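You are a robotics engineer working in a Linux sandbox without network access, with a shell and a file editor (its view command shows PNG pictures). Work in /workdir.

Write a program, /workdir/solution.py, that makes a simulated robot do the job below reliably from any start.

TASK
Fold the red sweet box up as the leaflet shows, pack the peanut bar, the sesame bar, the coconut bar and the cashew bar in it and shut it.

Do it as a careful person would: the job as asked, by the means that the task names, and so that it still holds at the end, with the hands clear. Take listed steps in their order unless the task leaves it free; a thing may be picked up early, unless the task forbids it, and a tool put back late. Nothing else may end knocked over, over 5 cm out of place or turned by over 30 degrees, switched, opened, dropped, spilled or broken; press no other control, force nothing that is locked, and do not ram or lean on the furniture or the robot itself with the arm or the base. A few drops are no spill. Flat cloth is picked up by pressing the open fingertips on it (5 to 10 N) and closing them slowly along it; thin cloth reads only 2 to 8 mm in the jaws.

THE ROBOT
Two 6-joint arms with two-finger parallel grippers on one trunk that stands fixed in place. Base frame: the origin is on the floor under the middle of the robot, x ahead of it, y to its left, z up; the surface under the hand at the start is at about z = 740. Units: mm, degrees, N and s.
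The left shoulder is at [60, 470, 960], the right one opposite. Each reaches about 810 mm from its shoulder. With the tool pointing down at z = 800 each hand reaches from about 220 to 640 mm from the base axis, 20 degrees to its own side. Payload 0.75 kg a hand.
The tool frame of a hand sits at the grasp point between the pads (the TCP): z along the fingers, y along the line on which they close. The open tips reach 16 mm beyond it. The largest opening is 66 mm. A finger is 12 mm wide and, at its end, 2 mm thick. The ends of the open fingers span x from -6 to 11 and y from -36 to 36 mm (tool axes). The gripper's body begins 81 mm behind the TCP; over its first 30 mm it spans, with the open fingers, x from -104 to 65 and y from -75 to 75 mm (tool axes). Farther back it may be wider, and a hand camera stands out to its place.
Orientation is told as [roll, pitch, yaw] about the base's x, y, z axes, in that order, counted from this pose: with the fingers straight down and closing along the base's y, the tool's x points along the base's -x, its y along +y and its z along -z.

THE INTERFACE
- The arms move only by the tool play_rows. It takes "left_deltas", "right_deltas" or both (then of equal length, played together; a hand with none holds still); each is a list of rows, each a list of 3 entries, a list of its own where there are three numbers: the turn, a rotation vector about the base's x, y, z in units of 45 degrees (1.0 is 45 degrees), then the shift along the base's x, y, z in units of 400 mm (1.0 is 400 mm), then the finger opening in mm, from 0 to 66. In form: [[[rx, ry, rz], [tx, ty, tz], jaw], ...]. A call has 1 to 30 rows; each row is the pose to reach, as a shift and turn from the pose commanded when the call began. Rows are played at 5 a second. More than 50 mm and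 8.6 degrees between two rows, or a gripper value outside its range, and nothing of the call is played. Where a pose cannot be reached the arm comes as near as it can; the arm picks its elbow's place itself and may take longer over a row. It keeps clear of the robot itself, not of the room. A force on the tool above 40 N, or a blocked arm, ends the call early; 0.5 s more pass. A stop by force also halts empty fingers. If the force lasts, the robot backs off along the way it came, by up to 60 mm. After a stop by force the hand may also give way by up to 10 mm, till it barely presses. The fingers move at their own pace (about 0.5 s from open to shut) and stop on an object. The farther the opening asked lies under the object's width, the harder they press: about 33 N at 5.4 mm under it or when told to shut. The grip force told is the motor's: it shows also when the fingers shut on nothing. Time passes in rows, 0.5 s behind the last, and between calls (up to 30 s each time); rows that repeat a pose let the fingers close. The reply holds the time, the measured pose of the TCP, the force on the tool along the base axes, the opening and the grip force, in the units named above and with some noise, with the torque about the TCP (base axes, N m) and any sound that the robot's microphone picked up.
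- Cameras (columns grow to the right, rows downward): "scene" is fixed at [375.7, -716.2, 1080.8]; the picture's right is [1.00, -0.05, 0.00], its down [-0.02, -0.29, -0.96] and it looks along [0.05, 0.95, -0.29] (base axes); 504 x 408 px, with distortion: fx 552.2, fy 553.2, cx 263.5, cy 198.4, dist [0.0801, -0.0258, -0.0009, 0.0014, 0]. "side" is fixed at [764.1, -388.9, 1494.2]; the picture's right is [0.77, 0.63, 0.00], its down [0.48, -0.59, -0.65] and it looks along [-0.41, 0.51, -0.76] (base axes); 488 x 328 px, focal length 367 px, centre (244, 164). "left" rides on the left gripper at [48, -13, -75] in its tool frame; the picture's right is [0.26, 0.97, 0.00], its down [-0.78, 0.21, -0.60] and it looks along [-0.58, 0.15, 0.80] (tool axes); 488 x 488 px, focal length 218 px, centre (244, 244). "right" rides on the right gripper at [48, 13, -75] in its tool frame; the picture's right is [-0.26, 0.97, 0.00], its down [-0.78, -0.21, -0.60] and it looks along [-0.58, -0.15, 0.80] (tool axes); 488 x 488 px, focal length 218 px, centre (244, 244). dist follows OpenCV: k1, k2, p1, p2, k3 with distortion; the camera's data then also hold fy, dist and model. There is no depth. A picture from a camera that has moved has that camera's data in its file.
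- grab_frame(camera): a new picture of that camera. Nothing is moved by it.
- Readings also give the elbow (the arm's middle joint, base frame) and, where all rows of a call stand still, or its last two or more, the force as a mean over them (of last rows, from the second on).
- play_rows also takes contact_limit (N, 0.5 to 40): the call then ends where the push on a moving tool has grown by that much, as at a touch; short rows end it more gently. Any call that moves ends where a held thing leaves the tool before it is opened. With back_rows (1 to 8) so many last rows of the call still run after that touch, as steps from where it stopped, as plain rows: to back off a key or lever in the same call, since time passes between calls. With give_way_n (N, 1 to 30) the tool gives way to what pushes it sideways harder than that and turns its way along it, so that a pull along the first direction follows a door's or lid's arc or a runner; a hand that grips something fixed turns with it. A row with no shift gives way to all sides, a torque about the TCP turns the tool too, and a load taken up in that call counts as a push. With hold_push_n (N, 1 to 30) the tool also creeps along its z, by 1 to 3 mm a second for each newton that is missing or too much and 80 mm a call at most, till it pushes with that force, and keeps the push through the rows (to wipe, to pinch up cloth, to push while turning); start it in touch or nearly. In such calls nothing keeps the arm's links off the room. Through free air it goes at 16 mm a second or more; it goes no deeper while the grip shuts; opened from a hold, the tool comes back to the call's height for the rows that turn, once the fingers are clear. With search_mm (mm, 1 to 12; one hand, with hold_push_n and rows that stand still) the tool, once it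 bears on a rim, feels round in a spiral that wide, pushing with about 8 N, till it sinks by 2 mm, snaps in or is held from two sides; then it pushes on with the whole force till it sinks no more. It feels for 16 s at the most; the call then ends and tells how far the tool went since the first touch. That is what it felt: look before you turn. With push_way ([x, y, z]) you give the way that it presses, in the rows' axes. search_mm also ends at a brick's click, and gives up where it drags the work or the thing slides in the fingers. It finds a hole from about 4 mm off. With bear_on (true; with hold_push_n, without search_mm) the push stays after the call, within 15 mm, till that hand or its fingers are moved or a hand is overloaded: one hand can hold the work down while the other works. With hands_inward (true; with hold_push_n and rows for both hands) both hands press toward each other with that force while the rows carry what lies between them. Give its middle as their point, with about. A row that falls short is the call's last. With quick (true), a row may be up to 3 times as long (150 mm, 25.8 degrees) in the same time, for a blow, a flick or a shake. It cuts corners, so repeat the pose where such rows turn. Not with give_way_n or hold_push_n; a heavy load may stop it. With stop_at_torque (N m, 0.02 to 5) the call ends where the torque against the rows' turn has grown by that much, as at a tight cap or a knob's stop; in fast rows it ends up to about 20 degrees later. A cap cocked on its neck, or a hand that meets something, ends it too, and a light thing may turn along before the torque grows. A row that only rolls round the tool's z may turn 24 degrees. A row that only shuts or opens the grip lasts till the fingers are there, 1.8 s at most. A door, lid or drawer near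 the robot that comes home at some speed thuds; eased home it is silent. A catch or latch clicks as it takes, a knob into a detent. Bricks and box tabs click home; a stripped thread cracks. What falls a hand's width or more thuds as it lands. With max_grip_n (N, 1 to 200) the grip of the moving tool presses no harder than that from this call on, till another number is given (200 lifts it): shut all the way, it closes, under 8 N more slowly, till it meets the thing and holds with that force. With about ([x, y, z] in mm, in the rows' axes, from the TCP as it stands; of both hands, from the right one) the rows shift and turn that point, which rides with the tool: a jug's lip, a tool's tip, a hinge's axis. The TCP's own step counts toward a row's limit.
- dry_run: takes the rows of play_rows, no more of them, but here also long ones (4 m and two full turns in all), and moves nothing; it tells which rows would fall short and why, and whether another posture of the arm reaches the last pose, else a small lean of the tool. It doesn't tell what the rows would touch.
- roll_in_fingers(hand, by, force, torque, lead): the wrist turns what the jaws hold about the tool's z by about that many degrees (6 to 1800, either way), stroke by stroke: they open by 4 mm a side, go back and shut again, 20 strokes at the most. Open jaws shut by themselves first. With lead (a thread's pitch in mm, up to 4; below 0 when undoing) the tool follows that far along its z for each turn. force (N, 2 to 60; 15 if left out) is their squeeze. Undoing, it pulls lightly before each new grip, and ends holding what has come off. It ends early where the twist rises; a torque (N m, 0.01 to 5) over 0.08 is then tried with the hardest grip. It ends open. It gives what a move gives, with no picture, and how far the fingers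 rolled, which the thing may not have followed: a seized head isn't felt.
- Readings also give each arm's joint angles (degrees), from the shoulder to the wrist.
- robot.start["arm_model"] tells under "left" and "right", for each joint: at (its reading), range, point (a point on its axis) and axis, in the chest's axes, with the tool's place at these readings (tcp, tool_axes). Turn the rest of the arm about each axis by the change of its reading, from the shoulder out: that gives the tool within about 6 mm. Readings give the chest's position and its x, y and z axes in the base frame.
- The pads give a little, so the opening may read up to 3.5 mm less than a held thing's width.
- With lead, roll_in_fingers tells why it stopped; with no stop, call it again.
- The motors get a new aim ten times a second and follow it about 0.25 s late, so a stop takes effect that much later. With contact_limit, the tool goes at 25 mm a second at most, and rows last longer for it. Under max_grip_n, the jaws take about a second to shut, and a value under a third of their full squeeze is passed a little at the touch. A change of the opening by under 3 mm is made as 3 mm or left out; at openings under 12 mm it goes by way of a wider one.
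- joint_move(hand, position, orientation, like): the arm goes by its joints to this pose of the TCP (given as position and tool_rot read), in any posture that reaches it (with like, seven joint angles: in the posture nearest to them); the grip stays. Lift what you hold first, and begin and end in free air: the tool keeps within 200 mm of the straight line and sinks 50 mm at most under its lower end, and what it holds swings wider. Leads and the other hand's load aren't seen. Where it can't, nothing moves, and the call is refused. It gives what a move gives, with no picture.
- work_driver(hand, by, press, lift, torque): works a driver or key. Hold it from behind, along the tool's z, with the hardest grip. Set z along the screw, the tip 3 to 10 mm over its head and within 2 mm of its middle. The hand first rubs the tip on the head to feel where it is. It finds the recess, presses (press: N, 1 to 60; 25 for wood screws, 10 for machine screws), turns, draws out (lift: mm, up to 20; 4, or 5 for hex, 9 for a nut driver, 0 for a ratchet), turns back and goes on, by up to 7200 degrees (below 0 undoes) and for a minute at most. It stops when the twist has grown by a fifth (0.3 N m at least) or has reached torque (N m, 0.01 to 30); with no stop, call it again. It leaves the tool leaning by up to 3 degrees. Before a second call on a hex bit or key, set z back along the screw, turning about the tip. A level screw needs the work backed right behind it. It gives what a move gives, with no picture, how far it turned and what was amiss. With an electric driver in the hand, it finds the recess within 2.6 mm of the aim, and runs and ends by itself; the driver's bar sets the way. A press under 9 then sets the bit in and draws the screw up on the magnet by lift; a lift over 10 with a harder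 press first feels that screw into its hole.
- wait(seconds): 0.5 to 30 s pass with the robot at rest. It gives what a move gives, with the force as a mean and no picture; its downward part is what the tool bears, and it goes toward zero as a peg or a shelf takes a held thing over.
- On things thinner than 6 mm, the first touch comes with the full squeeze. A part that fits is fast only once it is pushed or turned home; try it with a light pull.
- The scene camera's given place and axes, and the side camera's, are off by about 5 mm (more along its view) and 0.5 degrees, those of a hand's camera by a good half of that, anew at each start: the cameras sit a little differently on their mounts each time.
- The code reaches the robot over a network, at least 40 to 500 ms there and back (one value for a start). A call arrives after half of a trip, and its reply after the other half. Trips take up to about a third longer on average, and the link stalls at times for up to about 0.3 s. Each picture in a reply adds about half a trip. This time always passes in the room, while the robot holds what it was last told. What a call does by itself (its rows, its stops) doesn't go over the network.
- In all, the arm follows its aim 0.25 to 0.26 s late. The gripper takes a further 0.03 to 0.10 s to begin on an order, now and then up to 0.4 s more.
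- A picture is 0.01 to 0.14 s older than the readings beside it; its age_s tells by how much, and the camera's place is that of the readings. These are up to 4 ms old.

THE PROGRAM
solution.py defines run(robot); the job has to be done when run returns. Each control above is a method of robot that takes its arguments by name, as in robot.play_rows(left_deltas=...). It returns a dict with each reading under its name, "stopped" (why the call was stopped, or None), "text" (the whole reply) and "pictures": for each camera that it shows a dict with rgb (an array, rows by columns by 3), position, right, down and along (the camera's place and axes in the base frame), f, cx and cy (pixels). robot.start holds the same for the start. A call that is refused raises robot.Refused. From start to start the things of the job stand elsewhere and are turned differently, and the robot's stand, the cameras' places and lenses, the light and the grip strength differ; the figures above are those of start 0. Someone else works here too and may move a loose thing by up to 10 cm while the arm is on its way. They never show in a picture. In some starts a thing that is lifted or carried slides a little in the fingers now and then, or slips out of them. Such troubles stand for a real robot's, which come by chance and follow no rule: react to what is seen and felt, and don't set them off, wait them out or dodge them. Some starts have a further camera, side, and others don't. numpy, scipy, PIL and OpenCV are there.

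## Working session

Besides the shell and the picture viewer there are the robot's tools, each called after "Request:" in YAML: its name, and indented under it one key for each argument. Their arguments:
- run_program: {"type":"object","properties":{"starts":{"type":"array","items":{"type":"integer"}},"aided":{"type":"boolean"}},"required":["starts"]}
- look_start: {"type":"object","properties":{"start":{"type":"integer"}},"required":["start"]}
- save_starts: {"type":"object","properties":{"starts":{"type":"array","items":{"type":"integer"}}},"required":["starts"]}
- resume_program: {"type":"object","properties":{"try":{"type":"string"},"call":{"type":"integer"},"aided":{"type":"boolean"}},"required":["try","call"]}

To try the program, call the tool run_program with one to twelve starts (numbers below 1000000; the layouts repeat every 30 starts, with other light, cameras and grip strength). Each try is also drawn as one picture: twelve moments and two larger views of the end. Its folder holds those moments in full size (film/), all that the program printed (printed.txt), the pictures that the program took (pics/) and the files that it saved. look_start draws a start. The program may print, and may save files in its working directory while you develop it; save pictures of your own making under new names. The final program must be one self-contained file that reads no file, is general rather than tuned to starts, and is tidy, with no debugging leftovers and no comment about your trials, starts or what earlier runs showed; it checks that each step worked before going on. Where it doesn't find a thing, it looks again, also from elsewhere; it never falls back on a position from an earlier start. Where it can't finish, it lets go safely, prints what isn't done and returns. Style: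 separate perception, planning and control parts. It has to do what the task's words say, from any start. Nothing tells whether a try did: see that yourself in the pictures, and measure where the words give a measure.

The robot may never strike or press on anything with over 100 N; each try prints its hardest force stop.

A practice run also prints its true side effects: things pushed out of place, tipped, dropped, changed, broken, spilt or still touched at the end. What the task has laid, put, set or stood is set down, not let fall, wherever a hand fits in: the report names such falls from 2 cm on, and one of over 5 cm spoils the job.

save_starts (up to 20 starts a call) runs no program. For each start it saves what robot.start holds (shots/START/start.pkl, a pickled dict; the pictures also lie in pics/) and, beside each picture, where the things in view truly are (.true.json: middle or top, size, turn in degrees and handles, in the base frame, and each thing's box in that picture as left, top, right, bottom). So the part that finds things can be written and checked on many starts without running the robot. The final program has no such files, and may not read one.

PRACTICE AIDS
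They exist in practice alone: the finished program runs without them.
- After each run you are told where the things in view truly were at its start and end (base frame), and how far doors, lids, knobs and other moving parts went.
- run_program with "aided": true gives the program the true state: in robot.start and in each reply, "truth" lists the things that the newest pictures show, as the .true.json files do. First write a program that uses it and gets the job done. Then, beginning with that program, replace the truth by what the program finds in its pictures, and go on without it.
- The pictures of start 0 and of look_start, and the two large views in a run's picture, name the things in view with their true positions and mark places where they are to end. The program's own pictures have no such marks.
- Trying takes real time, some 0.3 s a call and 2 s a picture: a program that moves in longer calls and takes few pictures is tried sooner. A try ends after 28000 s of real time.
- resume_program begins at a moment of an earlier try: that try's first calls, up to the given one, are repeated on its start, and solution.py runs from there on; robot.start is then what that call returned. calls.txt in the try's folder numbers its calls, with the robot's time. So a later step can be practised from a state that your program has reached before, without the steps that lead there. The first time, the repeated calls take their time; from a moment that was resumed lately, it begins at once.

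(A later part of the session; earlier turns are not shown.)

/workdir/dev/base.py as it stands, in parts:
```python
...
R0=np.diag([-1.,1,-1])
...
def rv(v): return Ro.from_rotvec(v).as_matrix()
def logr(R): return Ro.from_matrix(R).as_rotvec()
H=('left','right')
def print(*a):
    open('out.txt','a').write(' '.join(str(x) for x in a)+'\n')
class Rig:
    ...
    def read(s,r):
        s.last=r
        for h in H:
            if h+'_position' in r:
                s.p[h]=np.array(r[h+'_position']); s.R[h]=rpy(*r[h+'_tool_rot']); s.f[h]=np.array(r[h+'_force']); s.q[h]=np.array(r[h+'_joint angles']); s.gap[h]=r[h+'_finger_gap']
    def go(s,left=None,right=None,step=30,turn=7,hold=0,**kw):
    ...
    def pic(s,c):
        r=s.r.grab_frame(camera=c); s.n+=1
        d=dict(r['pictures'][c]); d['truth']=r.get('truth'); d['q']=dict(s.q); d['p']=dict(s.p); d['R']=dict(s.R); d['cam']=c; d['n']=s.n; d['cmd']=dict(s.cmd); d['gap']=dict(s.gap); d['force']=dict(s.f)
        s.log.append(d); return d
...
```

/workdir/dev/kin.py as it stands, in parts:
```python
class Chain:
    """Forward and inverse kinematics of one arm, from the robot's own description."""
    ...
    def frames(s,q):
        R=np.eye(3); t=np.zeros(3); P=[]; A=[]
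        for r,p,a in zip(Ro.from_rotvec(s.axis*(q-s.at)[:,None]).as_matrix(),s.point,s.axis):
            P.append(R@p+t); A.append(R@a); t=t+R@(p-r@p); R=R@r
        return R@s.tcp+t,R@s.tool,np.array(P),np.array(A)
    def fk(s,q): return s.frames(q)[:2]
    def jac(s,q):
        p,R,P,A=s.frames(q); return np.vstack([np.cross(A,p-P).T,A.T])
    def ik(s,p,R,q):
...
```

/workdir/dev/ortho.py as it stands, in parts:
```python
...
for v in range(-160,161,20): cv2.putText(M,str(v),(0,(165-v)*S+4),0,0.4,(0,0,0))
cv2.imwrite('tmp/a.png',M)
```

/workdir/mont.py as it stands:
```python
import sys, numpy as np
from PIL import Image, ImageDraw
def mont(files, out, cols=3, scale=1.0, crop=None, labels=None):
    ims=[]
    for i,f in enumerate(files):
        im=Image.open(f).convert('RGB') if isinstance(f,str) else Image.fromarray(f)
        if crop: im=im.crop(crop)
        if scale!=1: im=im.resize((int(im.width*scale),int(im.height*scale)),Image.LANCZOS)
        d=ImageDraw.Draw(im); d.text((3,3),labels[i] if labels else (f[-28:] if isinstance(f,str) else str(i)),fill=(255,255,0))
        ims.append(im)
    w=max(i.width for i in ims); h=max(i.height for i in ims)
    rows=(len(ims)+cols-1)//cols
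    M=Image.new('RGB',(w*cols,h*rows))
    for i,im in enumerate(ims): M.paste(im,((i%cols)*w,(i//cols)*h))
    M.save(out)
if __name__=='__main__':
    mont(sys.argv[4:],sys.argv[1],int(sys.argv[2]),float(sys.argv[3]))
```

Request:
run_program:
  starts: [2,3,27]
  aided: true

```text
start 2: the program ran to its end; ended at 174 s after 130 calls; force stops 0; side effects: none; picture: runs/006_start2/film.png
truly, at the start (base frame, mm): red sweet box middle [380.0, -21.0, 741.0], turned -91.0 degrees; peanut bar middle [338.0, 253.0, 748.0], turned -105.0 degrees; red sweet box inside top [381.0, -21.0, 743.0], turned -91.0 degrees; sesame bar middle [489.0, 209.0, 748.0], turned 85.0 degrees; coconut bar middle [281.0, -263.0, 748.0], turned 62.0 degrees; cashew bar middle [376.0, -287.0, 748.0], turned 52.0 degrees; red sweet box right side middle [377.0, -144.0, 741.0], turned to 0.0 degrees (shut 90.0, open 0.0); red sweet box right back ear middle [459.0, -145.0, 741.0], turned to 0.0 degrees (shut 90.0, open 0.0); red sweet box right front ear middle [292.0, -141.0, 741.0], turned to -0.0 degrees (shut 90.0, open 0.0); red sweet box back wall middle [463.0, -24.0, 741.0], turned to -0.0 degrees (shut 90.0, open 0.0); red sweet box right lid wing middle [541.0, -138.0, 741.0], turned to 0.0 degrees (shut 90.0, open 0.0); red sweet box front wall middle [296.0, -19.0, 741.0], turned to -0.0 degrees (shut 90.0, open 0.0); red sweet box wall top middle [273.0, -19.0, 741.0], turned to -0.0 degrees (shut 90.0, open 0.0); red sweet box inner wall middle [249.0, -18.0, 741.0], turned to 0.0 degrees (shut 90.0, open 0.0); red sweet box lid middle [541.0, -26.0, 741.0], turned to -0.0 degrees (shut 90.0, open 0.0); red sweet box left front ear middle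 [298.0, 103.0, 741.0], turned to -0.0 degrees (shut 90.0, open 0.0)
truly, at the end (base frame, mm): red sweet box middle [380.0, -21.0, 741.0], turned -91.0 degrees; peanut bar middle [338.0, 253.0, 748.0], turned -105.0 degrees; red sweet box inside top [381.0, -21.0, 743.0], turned -91.0 degrees; sesame bar middle [489.0, 209.0, 748.0], turned 85.0 degrees; coconut bar middle [281.0, -263.0, 748.0], turned 62.0 degrees; cashew bar middle [376.0, -287.0, 748.0], turned 52.0 degrees; red sweet box right front ear middle [292.0, -141.0, 741.0], turned to -0.0 degrees (shut 90.0, open 0.0); red sweet box right side middle [377.0, -144.0, 741.0], turned to 0.0 degrees (shut 90.0, open 0.0); red sweet box right back ear middle [459.0, -145.0, 741.0], turned to 0.0 degrees (shut 90.0, open 0.0); red sweet box front wall middle [296.0, -19.0, 741.0], turned to -0.0 degrees (shut 90.0, open 0.0); red sweet box wall top middle [273.0, -19.0, 741.0], turned to -0.0 degrees (shut 90.0, open 0.0); red sweet box inner wall middle [249.0, -18.0, 741.0], turned to 0.0 degrees (shut 90.0, open 0.0); red sweet box back wall middle [463.0, -24.0, 741.0], turned to -0.0 degrees (shut 90.0, open 0.0); white dumpling middle [320.0, 412.0, 759.0], turned -51.0 degrees; white dumpling middle [378.0, 414.0, 759.0], turned 52.0 degrees; red sweet box right lid wing middle [541.0, -138.0, 741.0], turned to 0.0 degrees (shut 90.0, open 0.0)
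truly, parts that move: red sweet box right side turns from 90 (shut) to 0 (open) degrees: 0 at the start, 0 to 0 on the way, 0 at the end; red sweet box right back ear turns from 90 (shut) to 0 (open) degrees: 0 at the start, 0 to 0 on the way, 0 at the end; red sweet box right front ear turns from 90 (shut) to 0 (open) degrees: -0 at the start, -0 to -0 on the way, -0 at the end; red sweet box back wall turns from 90 (shut) to 0 (open) degrees: -0 at the start, -0 to -0 on the way, -0 at the end; red sweet box right lid wing turns from 90 (shut) to 0 (open) degrees: 0 at the start, 0 to 0 on the way, 0 at the end; red sweet box front wall turns from 90 (shut) to 0 (open) degrees: -0 at the start, -0 to -0 on the way, -0 at the end; red sweet box wall top turns from 90 (shut) to 0 (open) degrees: -0 at the start, -0 to -0 on the way, -0 at the end; red sweet box inner wall turns from 90 (shut) to 0 (open) degrees: 0 at the start, 0 to 0 on the way, 0 at the end

start 3: the program ran to its end; ended at 154 s after 130 calls; force stops 0; side effects: none; picture: runs/006_start3/film.png
truly, at the start (base frame, mm): red sweet box middle [359.0, 85.0, 741.0], turned -92.0 degrees; peanut bar middle [429.0, 305.0, 748.0], turned -80.0 degrees; red sweet box inside top [361.0, 85.0, 743.0], turned -92.0 degrees; sesame bar middle [528.0, 328.0, 748.0], turned 161.0 degrees; coconut bar middle [351.0, -112.0, 748.0], turned 160.0 degrees; cashew bar middle [455.0, -186.0, 748.0], turned 124.0 degrees; red sweet box right side middle [354.0, -37.0, 741.0], turned to 0.0 degrees (shut 90.0, open 0.0); red sweet box right front ear middle [269.0, -33.0, 741.0], turned to -0.0 degrees (shut 90.0, open 0.0); red sweet box right back ear middle [437.0, -40.0, 741.0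], turned to 0.0 degrees (shut 90.0, open 0.0); red sweet box front wall middle [276.0, 88.0, 741.0], turned to -0.0 degrees (shut 90.0, open 0.0); red sweet box back wall middle [442.0, 81.0, 741.0], turned to -0.0 degrees (shut 90.0, open 0.0); red sweet box wall top middle [252.0, 89.0, 741.0], turned to -0.0 degrees (shut 90.0, open 0.0); red sweet box right lid wing middle [518.0, -34.0, 741.0], turned to 0.0 degrees (shut 90.0, open 0.0); red sweet box left back ear middle [447.0, 203.0, 741.0], turned to 0.0 degrees (shut 90.0, open 0.0); red sweet box left side middle [364.0, 207.0, 741.0], turned to 0.0 degrees (shut 90.0, open 0.0); red sweet box inner wall middle [229.0, 90.0, 741.0], turned to 0.0 degrees (shut 90.0, open 0.0)
truly, at the end (base frame, mm): red sweet box middle [359.0, 85.0, 741.0], turned -92.0 degrees; peanut bar middle [429.0, 305.0, 748.0], turned -80.0 degrees; red sweet box inside top [361.0, 85.0, 743.0], turned -92.0 degrees; sesame bar middle [528.0, 328.0, 748.0], turned 161.0 degrees; coconut bar middle [351.0, -112.0, 748.0], turned 160.0 degrees; cashew bar middle [455.0, -186.0, 748.0], turned 124.0 degrees; red sweet box right back ear middle [437.0, -40.0, 741.0], turned to 0.0 degrees (shut 90.0, open 0.0); red sweet box right side middle [354.0, -37.0, 741.0], turned to 0.0 degrees (shut 90.0, open 0.0); red sweet box right lid wing middle [518.0, -34.0, 741.0], turned to 0.0 degrees (shut 90.0, open 0.0); red sweet box right front ear middle [269.0, -33.0, 741.0], turned to -0.0 degrees (shut 90.0, open 0.0); red sweet box back wall middle [442.0, 81.0, 741.0], turned to -0.0 degrees (shut 90.0, open 0.0); red sweet box lid middle [520.0, 78.0, 741.0], turned to -0.0 degrees (shut 90.0, open 0.0); red sweet box left front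 ear middle [279.0, 210.0, 741.0], turned to -0.0 degrees (shut 90.0, open 0.0); red sweet box left side middle [364.0, 207.0, 741.0], turned to 0.0 degrees (shut 90.0, open 0.0); red sweet box front wall middle [276.0, 88.0, 741.0], turned to -0.0 degrees (shut 90.0, open 0.0); red sweet box wall top middle [252.0, 89.0, 741.0], turned to -0.0 degrees (shut 90.0, open 0.0)
truly, parts that move: red sweet box right side turns from 90 (shut) to 0 (open) degrees: 0 at the start, 0 to 0 on the way, 0 at the end; red sweet box right front ear turns from 90 (shut) to 0 (open) degrees: -0 at the start, -0 to -0 on the way, -0 at the end; red sweet box right back ear turns from 90 (shut) to 0 (open) degrees: 0 at the start, 0 to 0 on the way, 0 at the end; red sweet box front wall turns from 90 (shut) to 0 (open) degrees: -0 at the start, -0 to -0 on the way, -0 at the end; red sweet box back wall turns from 90 (shut) to 0 (open) degrees: -0 at the start, -0 to -0 on the way, -0 at the end; red sweet box wall top turns from 90 (shut) to 0 (open) degrees: -0 at the start, -0 to -0 on the way, -0 at the end; red sweet box right lid wing turns from 90 (shut) to 0 (open) degrees: 0 at the start, 0 to 0 on the way, 0 at the end; red sweet box left back ear turns from 90 (shut) to 0 (open) degrees: 0 at the start, 0 to 0 on the way, 0 at the end

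start 27: the program ran to its end; ended at 207 s after 130 calls; force stops 0; side effects: none; picture: runs/006_start27/film.png
truly, at the start (base frame, mm): red sweet box middle [351.0, -10.0, 741.0], turned -83.0 degrees; peanut bar middle [474.0, 266.0, 748.0], turned 141.0 degrees; red sweet box inside top [352.0, -10.0, 743.0], turned -83.0 degrees; sesame bar middle [295.0, 314.0, 748.0], turned 171.0 degrees; coconut bar middle [263.0, -213.0, 748.0], turned -154.0 degrees; cashew bar middle [411.0, -240.0, 748.0], turned -114.0 degrees; red sweet box right side middle [365.0, -132.0, 741.0], turned to 0.0 degrees (shut 90.0, open 0.0); red sweet box right front ear middle [280.0, -141.0, 741.0], turned to -0.0 degrees (shut 90.0, open 0.0); red sweet box left side middle [336.0, 111.0, 741.0], turned to 0.0 degrees (shut 90.0, open 0.0); red sweet box left front ear middle [252.0, 101.0, 741.0], turned to -0.0 degrees (shut 90.0, open 0.0); red sweet box right back ear middle [447.0, -122.0, 741.0], turned to 0.0 degrees (shut 90.0, open 0.0); red sweet box front wall middle [268.0, -20.0, 741.0], turned to -0.0 degrees (shut 90.0, open 0.0); red sweet box wall top middle [244.0, -23.0, 741.0], turned to -0.0 degrees (shut 90.0, open 0.0); red sweet box left back ear middle [418.0, 120.0, 741.0], turned to 0.0 degrees (shut 90.0, open 0.0); red sweet box inner wall middle [221.0, -25.0, 741.0], turned to 0.0 degrees (shut 90.0, open 0.0); red sweet box back wall middle [433.0, -1.0, 741.0], turned to -0.0 degrees (shut 90.0, open 0.0)
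truly, at the end (base frame, mm): red sweet box middle [351.0, -10.0, 741.0], turned -83.0 degrees; peanut bar middle [474.0, 266.0, 748.0], turned 141.0 degrees; red sweet box inside top [352.0, -10.0, 743.0], turned -83.0 degrees; sesame bar middle [295.0, 314.0, 748.0], turned 171.0 degrees; coconut bar middle [263.0, -213.0, 748.0], turned -154.0 degrees; cashew bar middle [411.0, -240.0, 748.0], turned -114.0 degrees; red sweet box right side middle [365.0, -132.0, 741.0], turned to 0.0 degrees (shut 90.0, open 0.0); red sweet box right back ear middle [447.0, -122.0, 741.0], turned to 0.0 degrees (shut 90.0, open 0.0); red sweet box right front ear middle [280.0, -141.0, 741.0], turned to -0.0 degrees (shut 90.0, open 0.0); red sweet box back wall middle [433.0, -1.0, 741.0], turned to -0.0 degrees (shut 90.0, open 0.0); red sweet box front wall middle [268.0, -20.0, 741.0], turned to -0.0 degrees (shut 90.0, open 0.0); red sweet box wall top middle [244.0, -23.0, 741.0], turned to -0.0 degrees (shut 90.0, open 0.0); red sweet box right lid wing middle [526.0, -103.0, 741.0], turned to 0.0 degrees (shut 90.0, open 0.0); red sweet box inner wall middle [221.0, -25.0, 741.0], turned to 0.0 degrees (shut 90.0, open 0.0); red sweet box lid middle [511.0, 8.0, 741.0], turned to -0.0 degrees (shut 90.0, open 0.0); white dumpling middle [328.0, 464.0, 759.0], turned 52.0 degrees
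truly, parts that move: red sweet box right side turns from 90 (shut) to 0 (open) degrees: 0 at the start, 0 to 0 on the way, 0 at the end; red sweet box right front ear turns from 90 (shut) to 0 (open) degrees: -0 at the start, -0 to -0 on the way, -0 at the end; red sweet box left side turns from 90 (shut) to 0 (open) degrees: 0 at the start, 0 to 0 on the way, 0 at the end; red sweet box left front ear turns from 90 (shut) to 0 (open) degrees: -0 at the start, -0 to -0 on the way, -0 at the end; red sweet box right back ear turns from 90 (shut) to 0 (open) degrees: 0 at the start, 0 to 0 on the way, 0 at the end; red sweet box front wall turns from 90 (shut) to 0 (open) degrees: -0 at the start, -0 to -0 on the way, -0 at the end; red sweet box wall top turns from 90 (shut) to 0 (open) degrees: -0 at the start, -0 to -0 on the way, -0 at the end; red sweet box left back ear turns from 90 (shut) to 0 (open) degrees: 0 at the start, 0 to 0 on the way, 0 at the end
```

```bash
cd /workdir; cat > dev/an1.py <<'E'
exec(open('dev/base.py').read().replace('def print','def _p')); exec(open('dev/kin.py').read())
import matplotlib; matplotlib.use('Agg'); import matplotlib.pyplot as plt
np.set_printoptions(precision=2,suppress=True,linewidth=200)
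K=[0,1,3,4,5,6]
fig,ax=plt.subplots(4,6,figsize=(18,10))
for st,col in ((2,'r'),(3,'g'),(27,'b')):
    am,rec=pickle.load(open(f'runs/006_start{st}/rec.pkl','rb'))
    for hi,h in enumerate(H):
        C=Chain(am[h],np.array([0,0,960.])); E=[];D=[];T=[];FK=[]
        for a,b in zip(rec,rec[1:]):
            if np.allclose(a['cmd'][h][0],b['cmd'][h][0]): continue
            q=np.radians(b['q'][h][K]); qc,_=C.ik(*b['cmd'][h],q); qm,_=C.ik(b['p'][h],b['R'][h],q)
            FK.append(C.fk(q)[0]-b['p'][h])
            E.append(np.degrees(qc-qm)); D.append(b['q'][h][K]-a['q'][h][K])
            J=C.jac(q); T.append(J[:3].T@np.array(b['last'][h+'_force'])/1000+J[3:].T@np.array(b['last'][h+'_torque']))
        E=np.array(E);D=np.array(D);T=np.array(T); print(st,h,'fk',np.mean(FK,0),np.std(FK,0))
        for j in range(6):
            ax[hi,j].plot(np.arcsinh(D[:,j]*3),E[:,j],col+'.'); ax[hi,j].grid(True); ax[hi,j].set_title(f'{h} {j} err vs move')
            ax[2+hi,j].plot(E[:,j],T[:,j],col+'.'); ax[2+hi,j].grid(True); ax[2+hi,j].set_title('torque vs err')
plt.tight_layout(); plt.savefig('tmp/a.png',dpi=85)
E
rm -f tmp/*.png; python3 dev/an1.py; cat runs/006*/out.txt
```

```text
Traceback (most recent call last):
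  File "/workdir/dev/an1.py", line 2, in <module>
    import matplotlib; matplotlib.use('Agg'); import matplotlib.pyplot as plt
    ^^^^^^^^^^^^^^^^^
ModuleNotFoundError: No module named 'matplotlib'
cat: 'runs/006*/out.txt': No such file or directory
```

View /workdir/tmp/a.png

```text
The path /workdir/tmp/a.png does not exist. Please provide a valid path.
```

```bash
cd /workdir; python3 -c "
import importlib
for m in 'numba mujoco sklearn skimage torch shapely trimesh scipy cv2 numpy'.split():
    try: print(m,importlib.import_module(m).__version__)
    except Exception as e: print(m,'no')"; which gcc cc; cat > dev/plot.py <<'E'
import cv2,numpy as np
COL={'r':(0,0,220),'g':(0,150,0),'b':(220,0,0),'k':(0,0,0),'m':(200,0,200),'c':(200,180,0),'o':(0,140,255)}
class Fig:
    def __init__(s,r,c,w=280,h=200): s.r,s.c,s.w,s.h=r,c,w,h; s.d={}; s.t={}
    def add(s,i,j,x,y,col='k',title=None,line=False):
        s.d.setdefault((i,j),[]).append((np.array(x,float),np.array(y,float),col,line))
        if title: s.t[i,j]=title
    def save(s,f):
        M=np.full((s.r*s.h,s.c*s.w,3),255,np.uint8)
        for (i,j),L in s.d.items():
            X=np.concatenate([l[0] for l in L]);Y=np.concatenate([l[1] for l in L]); x0,x1,y0,y1=X.min(),X.max()+1e-9,Y.min(),Y.max()+1e-9
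            f2=lambda x,y:(int(j*s.w+40+(x-x0)/(x1-x0)*(s.w-50)),int(i*s.h+s.h-18-(y-y0)/(y1-y0)*(s.h-36)))
            def ticks(a,b):
                st=10**np.floor(np.log10((b-a)/2.5)); st*=[1,2,5,10][int(np.searchsorted([1.4,3,7],(b-a)/4/st))]; return np.arange(np.ceil(a/st),np.floor(b/st)+1)*st
            for t in ticks(x0,x1): cv2.line(M,f2(t,y0),f2(t,y1),(215,)*3); p=f2(t,y0); cv2.putText(M,f'{t:.4g}',(p[0]-8,p[1]+12),0,0.33,(0,0,0))
            for t in ticks(y0,y1): cv2.line(M,f2(x0,t),f2(x1,t),(215,)*3); p=f2(x0,t); cv2.putText(M,f'{t:.4g}',(p[0]-36,p[1]+3),0,0.33,(0,0,0))
            for x,y,c,line in L:
                P=[f2(a,b) for a,b in zip(x,y)]
                for p in P: cv2.circle(M,p,2 if not line else 1,COL[c],-1)
                if line: cv2.polylines(M,[np.array(P)],False,COL[c])
            cv2.putText(M,s.t.get((i,j),''),(j*s.w+45,i*s.h+12),0,0.4,(0,0,0))
        cv2.imwrite(f,M)
E
python3 - <<'E'
s=open('/workdir/dev/an1.py').read()
s=s.replace("import matplotlib; matplotlib.use('Agg'); import matplotlib.pyplot as plt","exec(open('dev/plot.py').read())").replace("fig,ax=plt.subplots(4,6,figsize=(18,10))","F=Fig(4,6,260,180)")
s=s[:s.index("            ax[hi,j].plot")]+"            F.add(hi,j,np.arcsinh(D[:,j]*3),E[:,j],col,f'{h} {j} err vs move'); F.add(2+hi,j,E[:,j],T[:,j],col,'torque vs err')\nF.save('tmp/a.png')\n"
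open('/workdir/dev/an1.py','w').write(s)
E
python3 dev/an1.py
```

```text
numba no
mujoco 3.10.0
sklearn no
skimage no
torch no
shapely no
trimesh no
scipy 1.16.1
cv2 4.12.0
numpy 2.3.5
2 left fk [ 0.01 -0.   -0.01] [0.27 0.21 0.32]
2 right fk [-0.16  0.03  0.03] [0.22 0.23 0.32]
3 left fk [-0.02 -0.03 -0.04] [0.24 0.24 0.28]
3 right fk [0.   0.04 0.04] [0.27 0.24 0.36]
27 left fk [0.03 0.02 0.  ] [0.26 0.23 0.27]
27 right fk [-0.01 -0.13 -0.01] [0.26 0.22 0.29]which: no gcc in (/usr/local/sbin:/usr/local/bin:/usr/sbin:/usr/bin:/sbin:/bin)
which: no cc in (/usr/local/sbin:/usr/local/bin:/usr/sbin:/usr/bin:/sbin:/bin)
```

View /workdir/tmp/a.png

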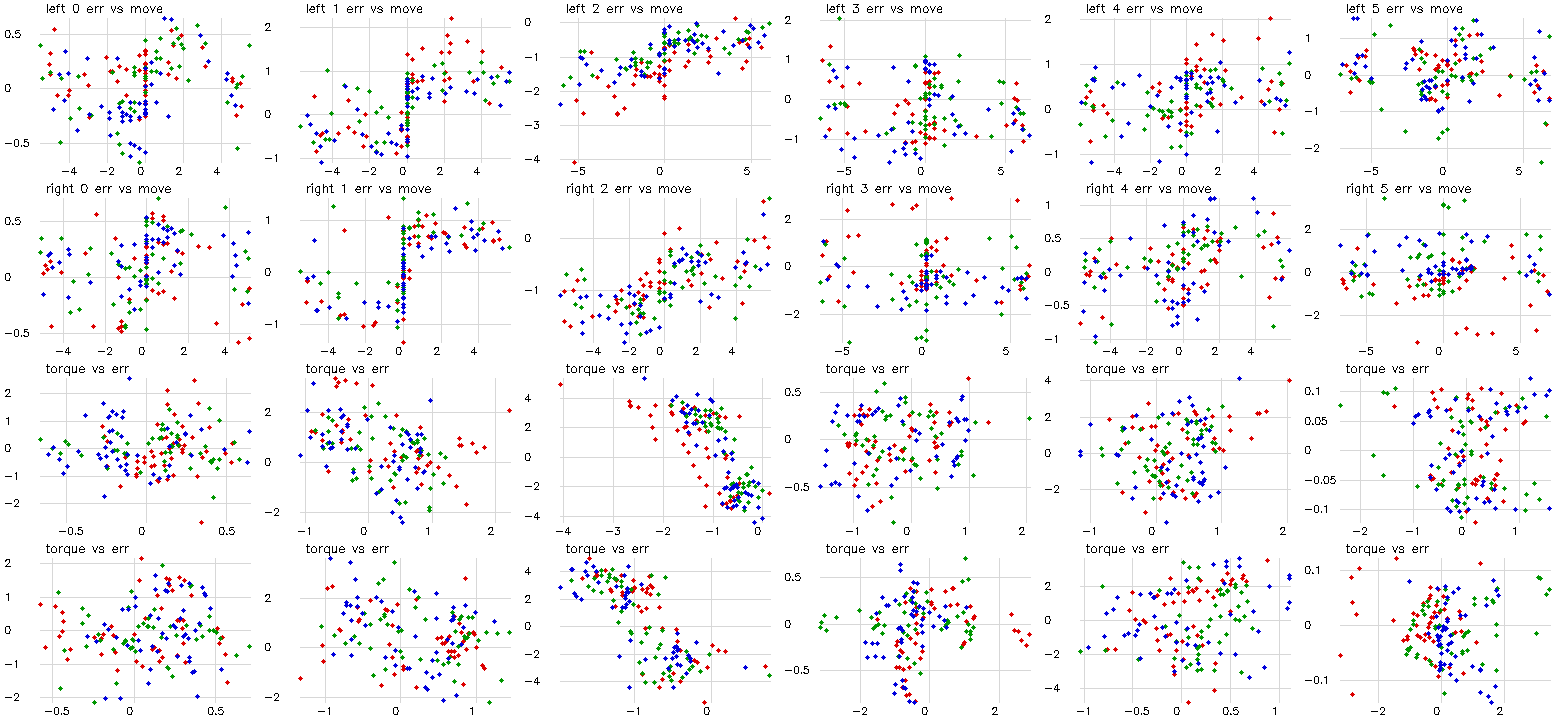

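```bash
cd /workdir; cat > dev/an2.py <<'E'
exec(open('dev/base.py').read().replace('def print','def _p')); exec(open('dev/kin.py').read()); exec(open('dev/plot.py').read())
np.set_printoptions(precision=2,suppress=True,linewidth=200)
K=[0,1,3,4,5,6]
F=Fig(2,6,260,180)
for st,col in ((2,'r'),(3,'g'),(27,'b')):
    am,rec=pickle.load(open(f'runs/006_start{st}/rec.pkl','rb'))
    for hi,h in enumerate(H):
        C=Chain(am[h],np.array([0,0,960.])); A=[];B=[];ok=[];Ds=[];E=[];T=[]
        Rfix=rec[0]['R'][h].T@R0
        for a,b in zip(rec,rec[1:]):
            if np.allclose(a['cmd'][h][0],b['cmd'][h][0]): continue
            q=np.radians(b['q'][h][K]); qm,_=C.ik(b['p'][h],b['R'][h],q); qc,_=C.ik(b['cmd'][h][0],b['cmd'][h][1]@Rfix,q)
            # direction of motion at the end of the path
            w=logr(b['cmd'][h][1]@a['cmd'][h][1].T); J=C.jac(q); dq=np.degrees(np.linalg.solve(J,np.r_[b['cmd'][h][0]-a['cmd'][h][0],w]))
            Ji=np.degrees(np.linalg.inv(J))
            p,R,P,Ax=C.frames(q)
            masses=[(1,(P[1]+P[2])/2,0.8),(2,(P[2]+P[4])/2,0.9),(5,p-R[:,2]*120,0.8)]
            tg=np.array([sum(m*9.81e-3*np.cross(Ax[j],c-P[j])[2] for k,c,m in masses if k>=j) for j in range(6)])
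            for j in range(6):
                r=np.zeros(6+6+3); r[:3]=-Ji[j,:3]; r[6+j]=np.sign(dq[j])
                if j in(1,2,4): r[12+(1,2,4).index(j)]=tg[j]
                A.append(r); B.append(np.degrees(qc-qm)[j]); ok.append(abs(b['q'][h][K][j]-a['q'][h][K][j])>0.35 and abs(dq[j])>0.6)
            Ds.append(dq)
        A=np.array(A);B=np.array(B);ok=np.array(ok); Ds=np.array(Ds)
        x=np.linalg.lstsq(A[ok],B[ok],rcond=None)[0]; r=(B-A@x).reshape(-1,6)
        print(st,h,'p0',x[:3],'fric',x[6:12],'grav',x[12:],'rms',np.sqrt((r**2*ok.reshape(-1,6)).sum(0)/ok.reshape(-1,6).sum(0)), 'rot0',rec[0]['last'][h+'_tool_rot'])
        x2=x.copy(); x2[6:12]=0; e=(B-A@x2).reshape(-1,6)
        for j in range(6): F.add(hi,j,np.arcsinh(Ds[:,j]*3),e[:,j],col,f'{h} {j}')
F.save('tmp/a.png')
E
rm -f tmp/*.png; python3 dev/an2.py
```

```text
2 left p0 [-2.05  4.37  9.08] fric [0.16 0.78 0.4  0.2  0.19 0.25] grav [ 0.24 -0.17  0.66] rms [0.19 0.55 0.36 0.24 0.24 0.27] rot0 [0.8, 0.5, -0.2]
2 right p0 [0.07 1.33 6.78] fric [0.   0.78 0.45 0.04 0.22 0.17] grav [ 0.11  0.15 -0.59] rms [0.22 0.19 0.28 0.44 0.18 0.37] rot0 [-0.6, 0.7, 0.3]
3 left p0 [1.81 0.33 4.8 ] fric [0.1  0.61 0.43 0.16 0.33 0.16] grav [ 0.1   0.21 -0.08] rms [0.2  0.39 0.21 0.32 0.23 0.43] rot0 [0.3, 0.8, -0.2]
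3 right p0 [ 2.04 -0.64  8.12] fric [0.12 0.73 0.37 0.25 0.23 0.31] grav [ 0.11  0.14 -0.36] rms [0.23 0.32 0.3  0.43 0.23 0.37] rot0 [-0.8, 0.5, 0.3]
27 left p0 [0.17 0.65 4.42] fric [0.15 0.67 0.42 0.18 0.26 0.13] grav [ 0.11  0.11 -0.69] rms [0.12 0.16 0.2  0.22 0.22 0.24] rot0 [0.6, 0.5, -0.1]
27 right p0 [-0.41 -0.65  5.01] fric [0.11 0.73 0.38 0.09 0.19 0.09] grav [0.12 0.08 0.63] rms [0.12 0.14 0.22 0.3  0.26 0.31] rot0 [-0.7, 0.5, 0.2]
```

View /workdir/tmp/a.png

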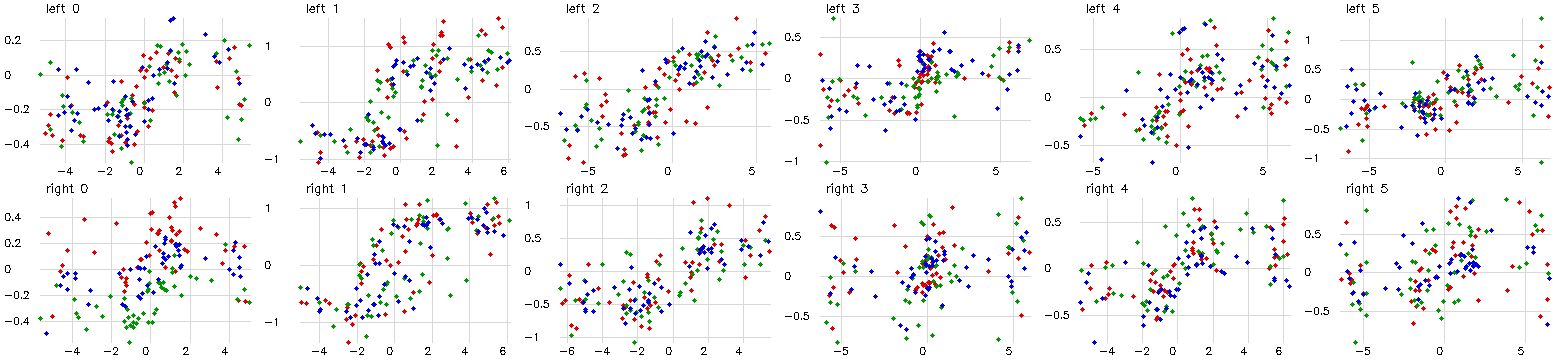

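```bash
cd /workdir; rm -f tmp/*.png; python3 -c "
from PIL import Image
import numpy as np
from mont import mont
a=np.array(Image.open('runs/005_start2/pics/024_right.png').convert('RGB'))
print(a[130,118:134].tolist())
b=np.array(Image.open('runs/004_start2/pics/019_left.png').convert('RGB'))
g=lambda x:(255*(x/255.)**0.55).astype(np.uint8)
mont([g(a[20:260,70:370]),g(b[120:360,100:400])],'tmp/a.png',2,2.6)
"
```

```text
[[105, 124, 114], [99, 117, 108], [102, 116, 110], [97, 112, 104], [90, 105, 97], [83, 97, 89], [76, 89, 82], [79, 94, 87], [73, 82, 76], [0, 0, 0], [22, 0, 0], [151, 94, 89], [151, 79, 72], [150, 74, 66], [149, 73, 64], [150, 75, 66]]
```

View /workdir/tmp/a.png

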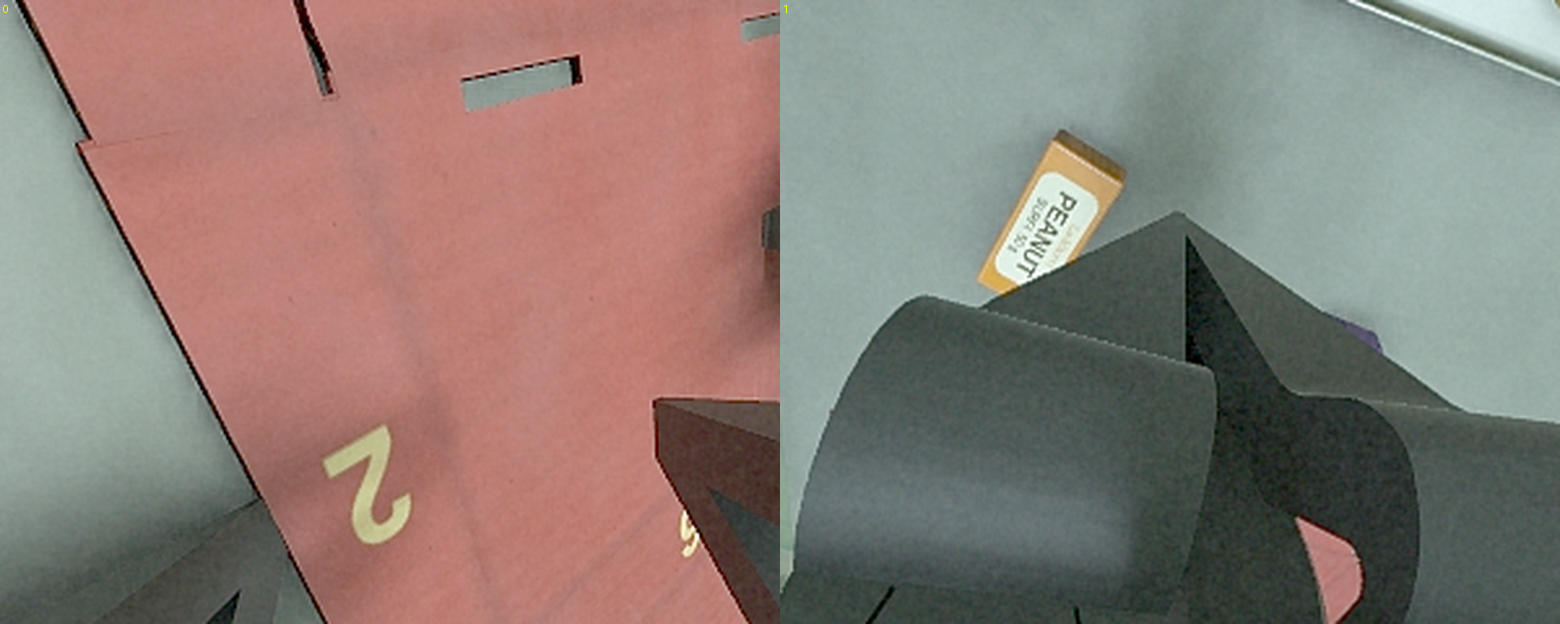

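```bash
cd /workdir; cat > dev/model.py <<'E'
import cv2
from scipy.ndimage import map_coordinates
TABLE=740.0
CARD=3.0
def _panels():
    rect=lambda u0,u1,v:[(u0,-v),(u1,-v),(u1,v),(u0,v)]
    P={'base':(None,(0,0),(1,0),rect(-62.6,62.6,101.5)),
       'front':('base',(-62.6,0),(0,1),rect(-103.7,-62.6,101.5)),
       'top':('front',(-103.7,0),(0,1),rect(-110.4,-103.7,98.8)),
       'inner':('top',(-110.4,0),(0,1),[(-148.5,-96),(-110.4,-98.8),(-110.4,98.8),(-148.5,96)]),
       'back':('base',(62.6,0),(0,-1),rect(62.6,103.4,101.5)),
       'lid':('back',(103.4,0),(0,-1),rect(103.4,218.9,97.1)),
       'flap':('lid',(218.9,0),(0,-1),[(218.9,-93),(251.2,-81),(251.2,81),(218.9,93)])}
    for n,s in (('L',1),('R',-1)):
        m=lambda pts:[(u,s*v) for u,v in pts][::s]
        P['side'+n]=('base',(0,s*101.5),(s,0),m([(-59.2,101.5),(59.2,101.5),(59.2,142.7),(-59.2,142.7)]))
        P['fear'+n]=('side'+n,(-59.2,0),(0,1),m([(-112.4,104),(-59.2,104),(-59.2,141.2),(-92,141.2),(-112.4,131)]))
        P['bear'+n]=('side'+n,(59.2,0),(0,-1),m([(59.2,104),(107.6,104),(107.6,131),(88,141.2),(59.2,141.2)]))
        P['wing'+n]=('lid',(0,s*97.1),(s,0),m([(109.5,97.1),(211,97.1),(199,130.2),(147,130.2),(132,123.5),(119,112.5)]))
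    return P
PANELS=_panels(); NAMES=list(PANELS); IDX={n:i for i,n in enumerate(NAMES)}; NP=len(NAMES)
def rz(a): return rv([0,0,np.radians(a)])
class Box:
    """pose (p, R) and hinge angles in degrees"""
    def __init__(s,x,y,yaw): s.p=np.array([x,y,TABLE],float); s.R=rz(yaw); s.ang=np.zeros(NP)
    def copy(s):
        b=Box(0,0,0); b.p=s.p.copy(); b.R=s.R.copy(); b.ang=s.ang.copy(); return b
    @property
    def yaw(s): return np.degrees(np.arctan2(s.R[1,0],s.R[0,0]))
    def frames(s):
        Rs=[];ts=[];piv=[];ax=[]
        for i,(par,h,a,_) in enumerate(PANELS.values()):
            R,t=(s.R,s.p) if par is None else (Rs[IDX[par]],ts[IDX[par]])
            h=np.array([*h,CARD/2]); a=np.array([*a,0.]); r=rv(a*np.radians(s.ang[i]))
            piv.append(R@h+t); ax.append(R@a); Rs.append(R@r); ts.append(t+R@(h-r@h))
        return np.array(Rs),np.array(ts),np.array(piv),np.array(ax)
ANC=np.zeros((NP,NP),bool)
for _i,_n in enumerate(NAMES):
    while _n!='base': ANC[_i,IDX[_n]]=True; _n=PANELS[_n][0]
def _samples(step=4.0):
    S=[]
    def add(i,poly):
        for a,b in zip(poly,np.roll(poly,-1,0)):
            L=np.linalg.norm(b-a); d=(b-a)/L; n=max(1,int(L/step))
            for k in range(n): S.append([i,*(a+d*L*(k+.5)/n),*d])
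    for i,p in enumerate(PANELS.values()): add(i,np.array(p[3],float))
    return np.array(S)
SAMP=_samples()
class View:
    def __init__(s,pic):
        s.rgb=pic['rgb']; u,_,v=np.linalg.svd(np.array([pic['right'],pic['down'],pic['along']]).T); s.R=u@v; s.c=np.array(pic['position'],float)
        s.f=np.array([pic['f'],pic.get('fy') or pic['f']]); s.pp=np.array([pic['cx'],pic['cy']])-0.5; s.dist=pic.get('dist')
        im=cv2.GaussianBlur(s.rgb.astype(np.float32),(0,0),0.7); s.im=im
        s.lum=im.max(2); s.h,s.w=s.lum.shape
        s.red=im[...,0]-np.maximum(im[...,1],im[...,2])
        s.mask=(s.red>0.22*im[...,0]+4)&(im[...,1]-im[...,2]<0.5*s.red)
    def project(s,P):
        X=(P-s.c)@s.R; z=np.maximum(X[...,2],1e-3); x=X[...,0]/z; y=X[...,1]/z
        if s.dist is not None:
            k1,k2,p1,p2,k3=s.dist; r2=np.minimum(x*x+y*y,1); k=1+k1*r2+k2*r2*r2+k3*r2**3
            x,y=x*k+2*p1*x*y+p2*(r2+2*x*x), y*k+p1*(r2+2*y*y)+2*p2*x*y
        return np.stack([x,y],-1)*s.f+s.pp
    def rays(s,px):
        x=(np.asarray(px,float)-s.pp)/s.f
        if s.dist is not None: x=cv2.undistortPoints(x.reshape(-1,1,2),np.eye(3),np.array(s.dist,float)).reshape(x.shape)
        return np.concatenate([x,np.ones(x.shape[:-1]+(1,))],-1)@s.R.T
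    def at(s,img,px): return map_coordinates(img,[px[...,1],px[...,0]],order=1,mode='nearest')
def cast(fr,c,D):
    """first panel hit by rays c+t*D: (index or -1, t)"""
    Rs,ts=fr[:2]; best=np.full(len(D),np.inf); who=np.full(len(D),-1)
    for i,p in enumerate(PANELS.values()):
        o=(c-ts[i])@Rs[i]; d=D@Rs[i]; poly=np.array(p[3],float); e=np.roll(poly,-1,0)-poly
        N=np.vstack([np.c_[e[:,1],-e[:,0],0*e[:,0]],[0,0,1],[0,0,-1]]); off=np.r_[(N[:-2,:2]*poly).sum(1),CARD,0]
        den=d@N.T; den[np.abs(den)<1e-9]=1e-9; t=(off-N@o)/den
        t0=np.where(den<0,t,-np.inf).max(1); t1=np.where(den>0,t,np.inf).min(1)
        hit=(t0<t1)&(t0>0)&(t0<best); best[hit]=t0[hit]; who[hit]=i
    return who,best
def edges(box,v,reach):
    fr=box.frames(); Rs,ts=fr[:2]; k=SAMP[:,0].astype(int); R=Rs[k]
    P0=np.einsum('nij,nj->ni',R[:,:,:2],SAMP[:,1:3])+ts[k]; n=R[:,:,2]
    tan=np.einsum('nij,nj->ni',R[:,:,:2],SAMP[:,3:5]); out=np.cross(tan,n)
    up=((v.c-P0-n*CARD/2)*n).sum(1)>0
    near=P0+n*CARD*up[:,None]; far=P0+n*CARD*~up[:,None]
    rim=((v.c-P0)*out).sum(1)>0
    lit=rim&(out[:,2]>np.where(up,n[:,2],-n[:,2])-0.3)
    P=np.where(lit[:,None],far,near)
    px=v.project(P); t2=v.project(P+tan)-px; L=np.linalg.norm(t2,axis=1)+1e-9; nn=np.c_[t2[:,1],-t2[:,0]]/L[:,None]
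    sg=np.where(lit,((v.project(near)-px)*nn).sum(1),((v.project(P-out)-px)*nn).sum(1)); nn*=-np.sign(sg)[:,None]
    wid=np.where(rim&~lit,np.abs(((v.project(far)-px)*nn).sum(1)),0)
    ok=(((P-v.c)@v.R[:,2])>25)&(px>3).all(1)&(px[:,0]<v.w-4)&(px[:,1]<v.h-4)&(L>0.12)
    i=np.nonzero(ok)[0]
    _,t=cast(fr,v.c,P[i]-v.c); i=i[t>1-1.5/np.linalg.norm(P[i]-v.c,axis=1)]
    for d in (1.0,3.0): i=i[cast(fr,v.c,v.rays(px[i]+nn[i]*(wid[i,None]+d)))[0]<0]
    s=np.arange(-reach-3,reach+3.01,0.5); Q=px[i,None]+nn[i,None]*s[None,:,None]
    red=v.at(v.red,Q); m=v.at(v.mask.astype(np.float32),Q)
    g=red[:,4:-8]-red[:,8:-4]; so=s[6:-6]
    lum=v.at(v.lum,Q[:,12:]+nn[i,None]*wid[i,None,None])
    good=(m[:,:-12]>0.5)&(m[:,12:]<0.5)&(lum>0.4*np.median(v.lum[v.mask]))
    sc=np.where(good,g,0)*(1-0.3*(so/reach)**2); j=sc.argmax(1); a=np.arange(len(i)); keep=(sc[a,j]>6)&(j>0)&(j<len(so)-1)
    j=np.clip(j,1,len(so)-2); y0,y1,y2=g[a,j-1],g[a,j],g[a,j+1]
    d=so[j]+0.5*np.clip(0.5*(y0-y2)/np.minimum(y0-2*y1+y2,-1e-6),-1,1)
    i=i[keep]; return fr,k[i],P[i],nn[i],d[keep],np.minimum(1,L[i]*4/3),i
def fit_cam(box,v,reaches=(20,12,8,5,3,3),sp=8,sr=4):
    c0,R_0=v.c.copy(),v.R.copy()
    for reach in reaches:
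        fr,k,P,nn,d,w,ii=edges(box,v,reach); tgt=v.project(P)+nn*d[:,None]
        for it in range(4):
            X=(P-v.c)@v.R; r=((tgt-v.project(P))*nn).sum(1); nf=nn*v.f
            G=np.c_[nf/X[:,2:],-(nf*X[:,:2]).sum(1)/X[:,2]**2]@v.R.T
            J=np.c_[-G,-np.cross(P-v.c,G)]; sc=max(0.7,reach/5); W=w/(1+(r/sc)**2)/sc**2/3
            pr=np.r_[[1/sp**2]*3,[1/np.radians(sr)**2]*3]; Hs=J.T@(J*W[:,None])+np.diag(pr)
            x=np.linalg.solve(Hs,J.T@(W*r)-pr*np.r_[v.c-c0,logr(v.R@R_0.T)]); v.c=v.c+x[:3]; v.R=rv(x[3:])@v.R
    return r,np.linalg.inv(Hs),ii,G
def draw(box,v,scale=1):
    im=cv2.resize(v.rgb,None,fx=scale,fy=scale).copy(); fr=box.frames(); k=SAMP[:,0].astype(int)
    n=fr[0][k][:,:,2]; P=np.einsum('nij,nj->ni',fr[0][k][:,:,:2],SAMP[:,1:3])+fr[1][k]; P=P+n*CARD*(((v.c-P)*n).sum(1)>0)[:,None]
    vis=(cast(fr,v.c,P-v.c)[1]>1-2/np.linalg.norm(P-v.c,axis=1))&((P-v.c)@v.R[:,2]>20)
    for p in (v.project(P[vis])+.5)*scale-.5: cv2.circle(im,(int(round(p[0])),int(round(p[1]))),max(0,int(scale)-1),(0,255,255),-1)
    return im
E
cat > dev/an3.py <<'E'
exec(open('dev/base.py').read().replace('def print','def _p')); exec(open('dev/kin.py').read()); exec(open('dev/model.py').read())
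import sys; sys.path.insert(0,'.'); from mont import mont
np.set_printoptions(precision=2,suppress=True,linewidth=200)
def true_box(truth):
    T={t['name']:t for t in truth}; ax=np.array([t['axis'] for n,t in T.items() if 'axis' in t]); b=T['red sweet box']; return b
out=[];ims=[]
for st,(x,y,yaw) in ((2,(380,-21.3,-1.45)),(3,(359,85,-2.45)),(27,(350.6,-10.2,6.7))):
    log=pickle.load(open(f'runs/006_start{st}/log.pkl','rb')); box=Box(x,y,yaw)
    for d in log:
        v=View(d); c0,Rc0=v.c.copy(),v.R.copy(); h=d['cam']; t=time.time()
        r,cov,ii,G=fit_cam(box,v)
        dR=v.R@Rc0.T; tcp=v.c+dR@(d['p'][h]-c0)
        out.append(dict(st=st,h=h,q=d['q'][h],p=d['p'][h],R=d['R'][h],c0=c0,Rc0=Rc0,c=v.c,Rc=v.R,cov=cov,r=r,ii=ii,G=G,gap=d['gap'][h],force=d['force'][h]))
        if st==2 and len(out)%2: print(h,len(r),'rms %.2f'%np.median(abs(r)),'dtcp',tcp-d['p'][h],'drot',np.degrees(logr(dR)),'sd',np.sqrt(np.diag(cov))[:3],'%.2f'%(time.time()-t))
        if len(out)%16==3: ims.append(draw(box,v))
pickle.dump(out,open('tmp/cal.pkl','wb')); mont(ims[:4],'tmp/a.png',4,0.9)
E
rm -f tmp/*.png; python3 dev/an3.py
```

```text
left 236 rms 0.17 dtcp [1.66 3.1  5.63] drot [-0.13  3.43  1.53] sd [0.74 0.43 0.54] 0.08
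left 133 rms 0.13 dtcp [ 1.37  4.18 -0.17] drot [0.34 2.81 3.25] sd [0.99 0.63 1.28] 0.06
left 215 rms 0.20 dtcp [1.76 1.53 4.14] drot [0.52 3.39 2.39] sd [0.47 0.35 0.41] 0.07
left 178 rms 0.15 dtcp [ 6.45  6.72 -0.67] drot [0.28 2.58 3.84] sd [0.79 1.01 1.14] 0.06
left 149 rms 0.14 dtcp [0.74 5.33 0.33] drot [0.77 2.05 3.07] sd [1.32 1.74 0.53] 0.06
left 180 rms 0.12 dtcp [ 7.28  7.58 -1.36] drot [0.51 2.3  3.92] sd [1.02 0.97 0.61] 0.07
left 127 rms 0.12 dtcp [8.97 7.32 2.1 ] drot [-0.49  1.8   4.41] sd [1.49 3.   3.2 ] 0.05
left 113 rms 0.08 dtcp [2.84 5.62 2.54] drot [0.43 2.94 3.92] sd [1.74 1.33 2.96] 0.05
right 114 rms 0.22 dtcp [3.72 0.89 3.56] drot [-0.62  0.05 -0.02] sd [2.2  3.1  1.52] 0.05
right 154 rms 0.12 dtcp [-6.19  3.7  -8.68] drot [-2.82  1.11  2.49] sd [1.37 1.15 1.72] 0.06
right 182 rms 0.12 dtcp [ 1.89  5.   -6.34] drot [-1.87  0.29  0.58] sd [1.1  0.34 0.81] 0.07
right 159 rms 0.23 dtcp [ 3.94  5.45 -1.74] drot [-2.18 -0.68 -0.43] sd [0.76 0.83 0.95] 0.06
right 104 rms 0.13 dtcp [ 3.58 -0.19  0.42] drot [-2.35 -0.32 -1.35] sd [3.01 2.93 3.29] 0.05
right 245 rms 0.12 dtcp [ -4.81   3.64 -10.26] drot [-3.11  0.93  1.78] sd [0.63 0.4  0.48] 0.07
right 280 rms 0.18 dtcp [-1.31  3.75 -7.47] drot [-1.78  1.31  1.52] sd [0.6  0.44 0.66] 0.07
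right 142 rms 0.24 dtcp [-2.15  2.5  -6.38] drot [-1.59  0.73  0.77] sd [0.54 0.98 0.8 ] 0.06
```

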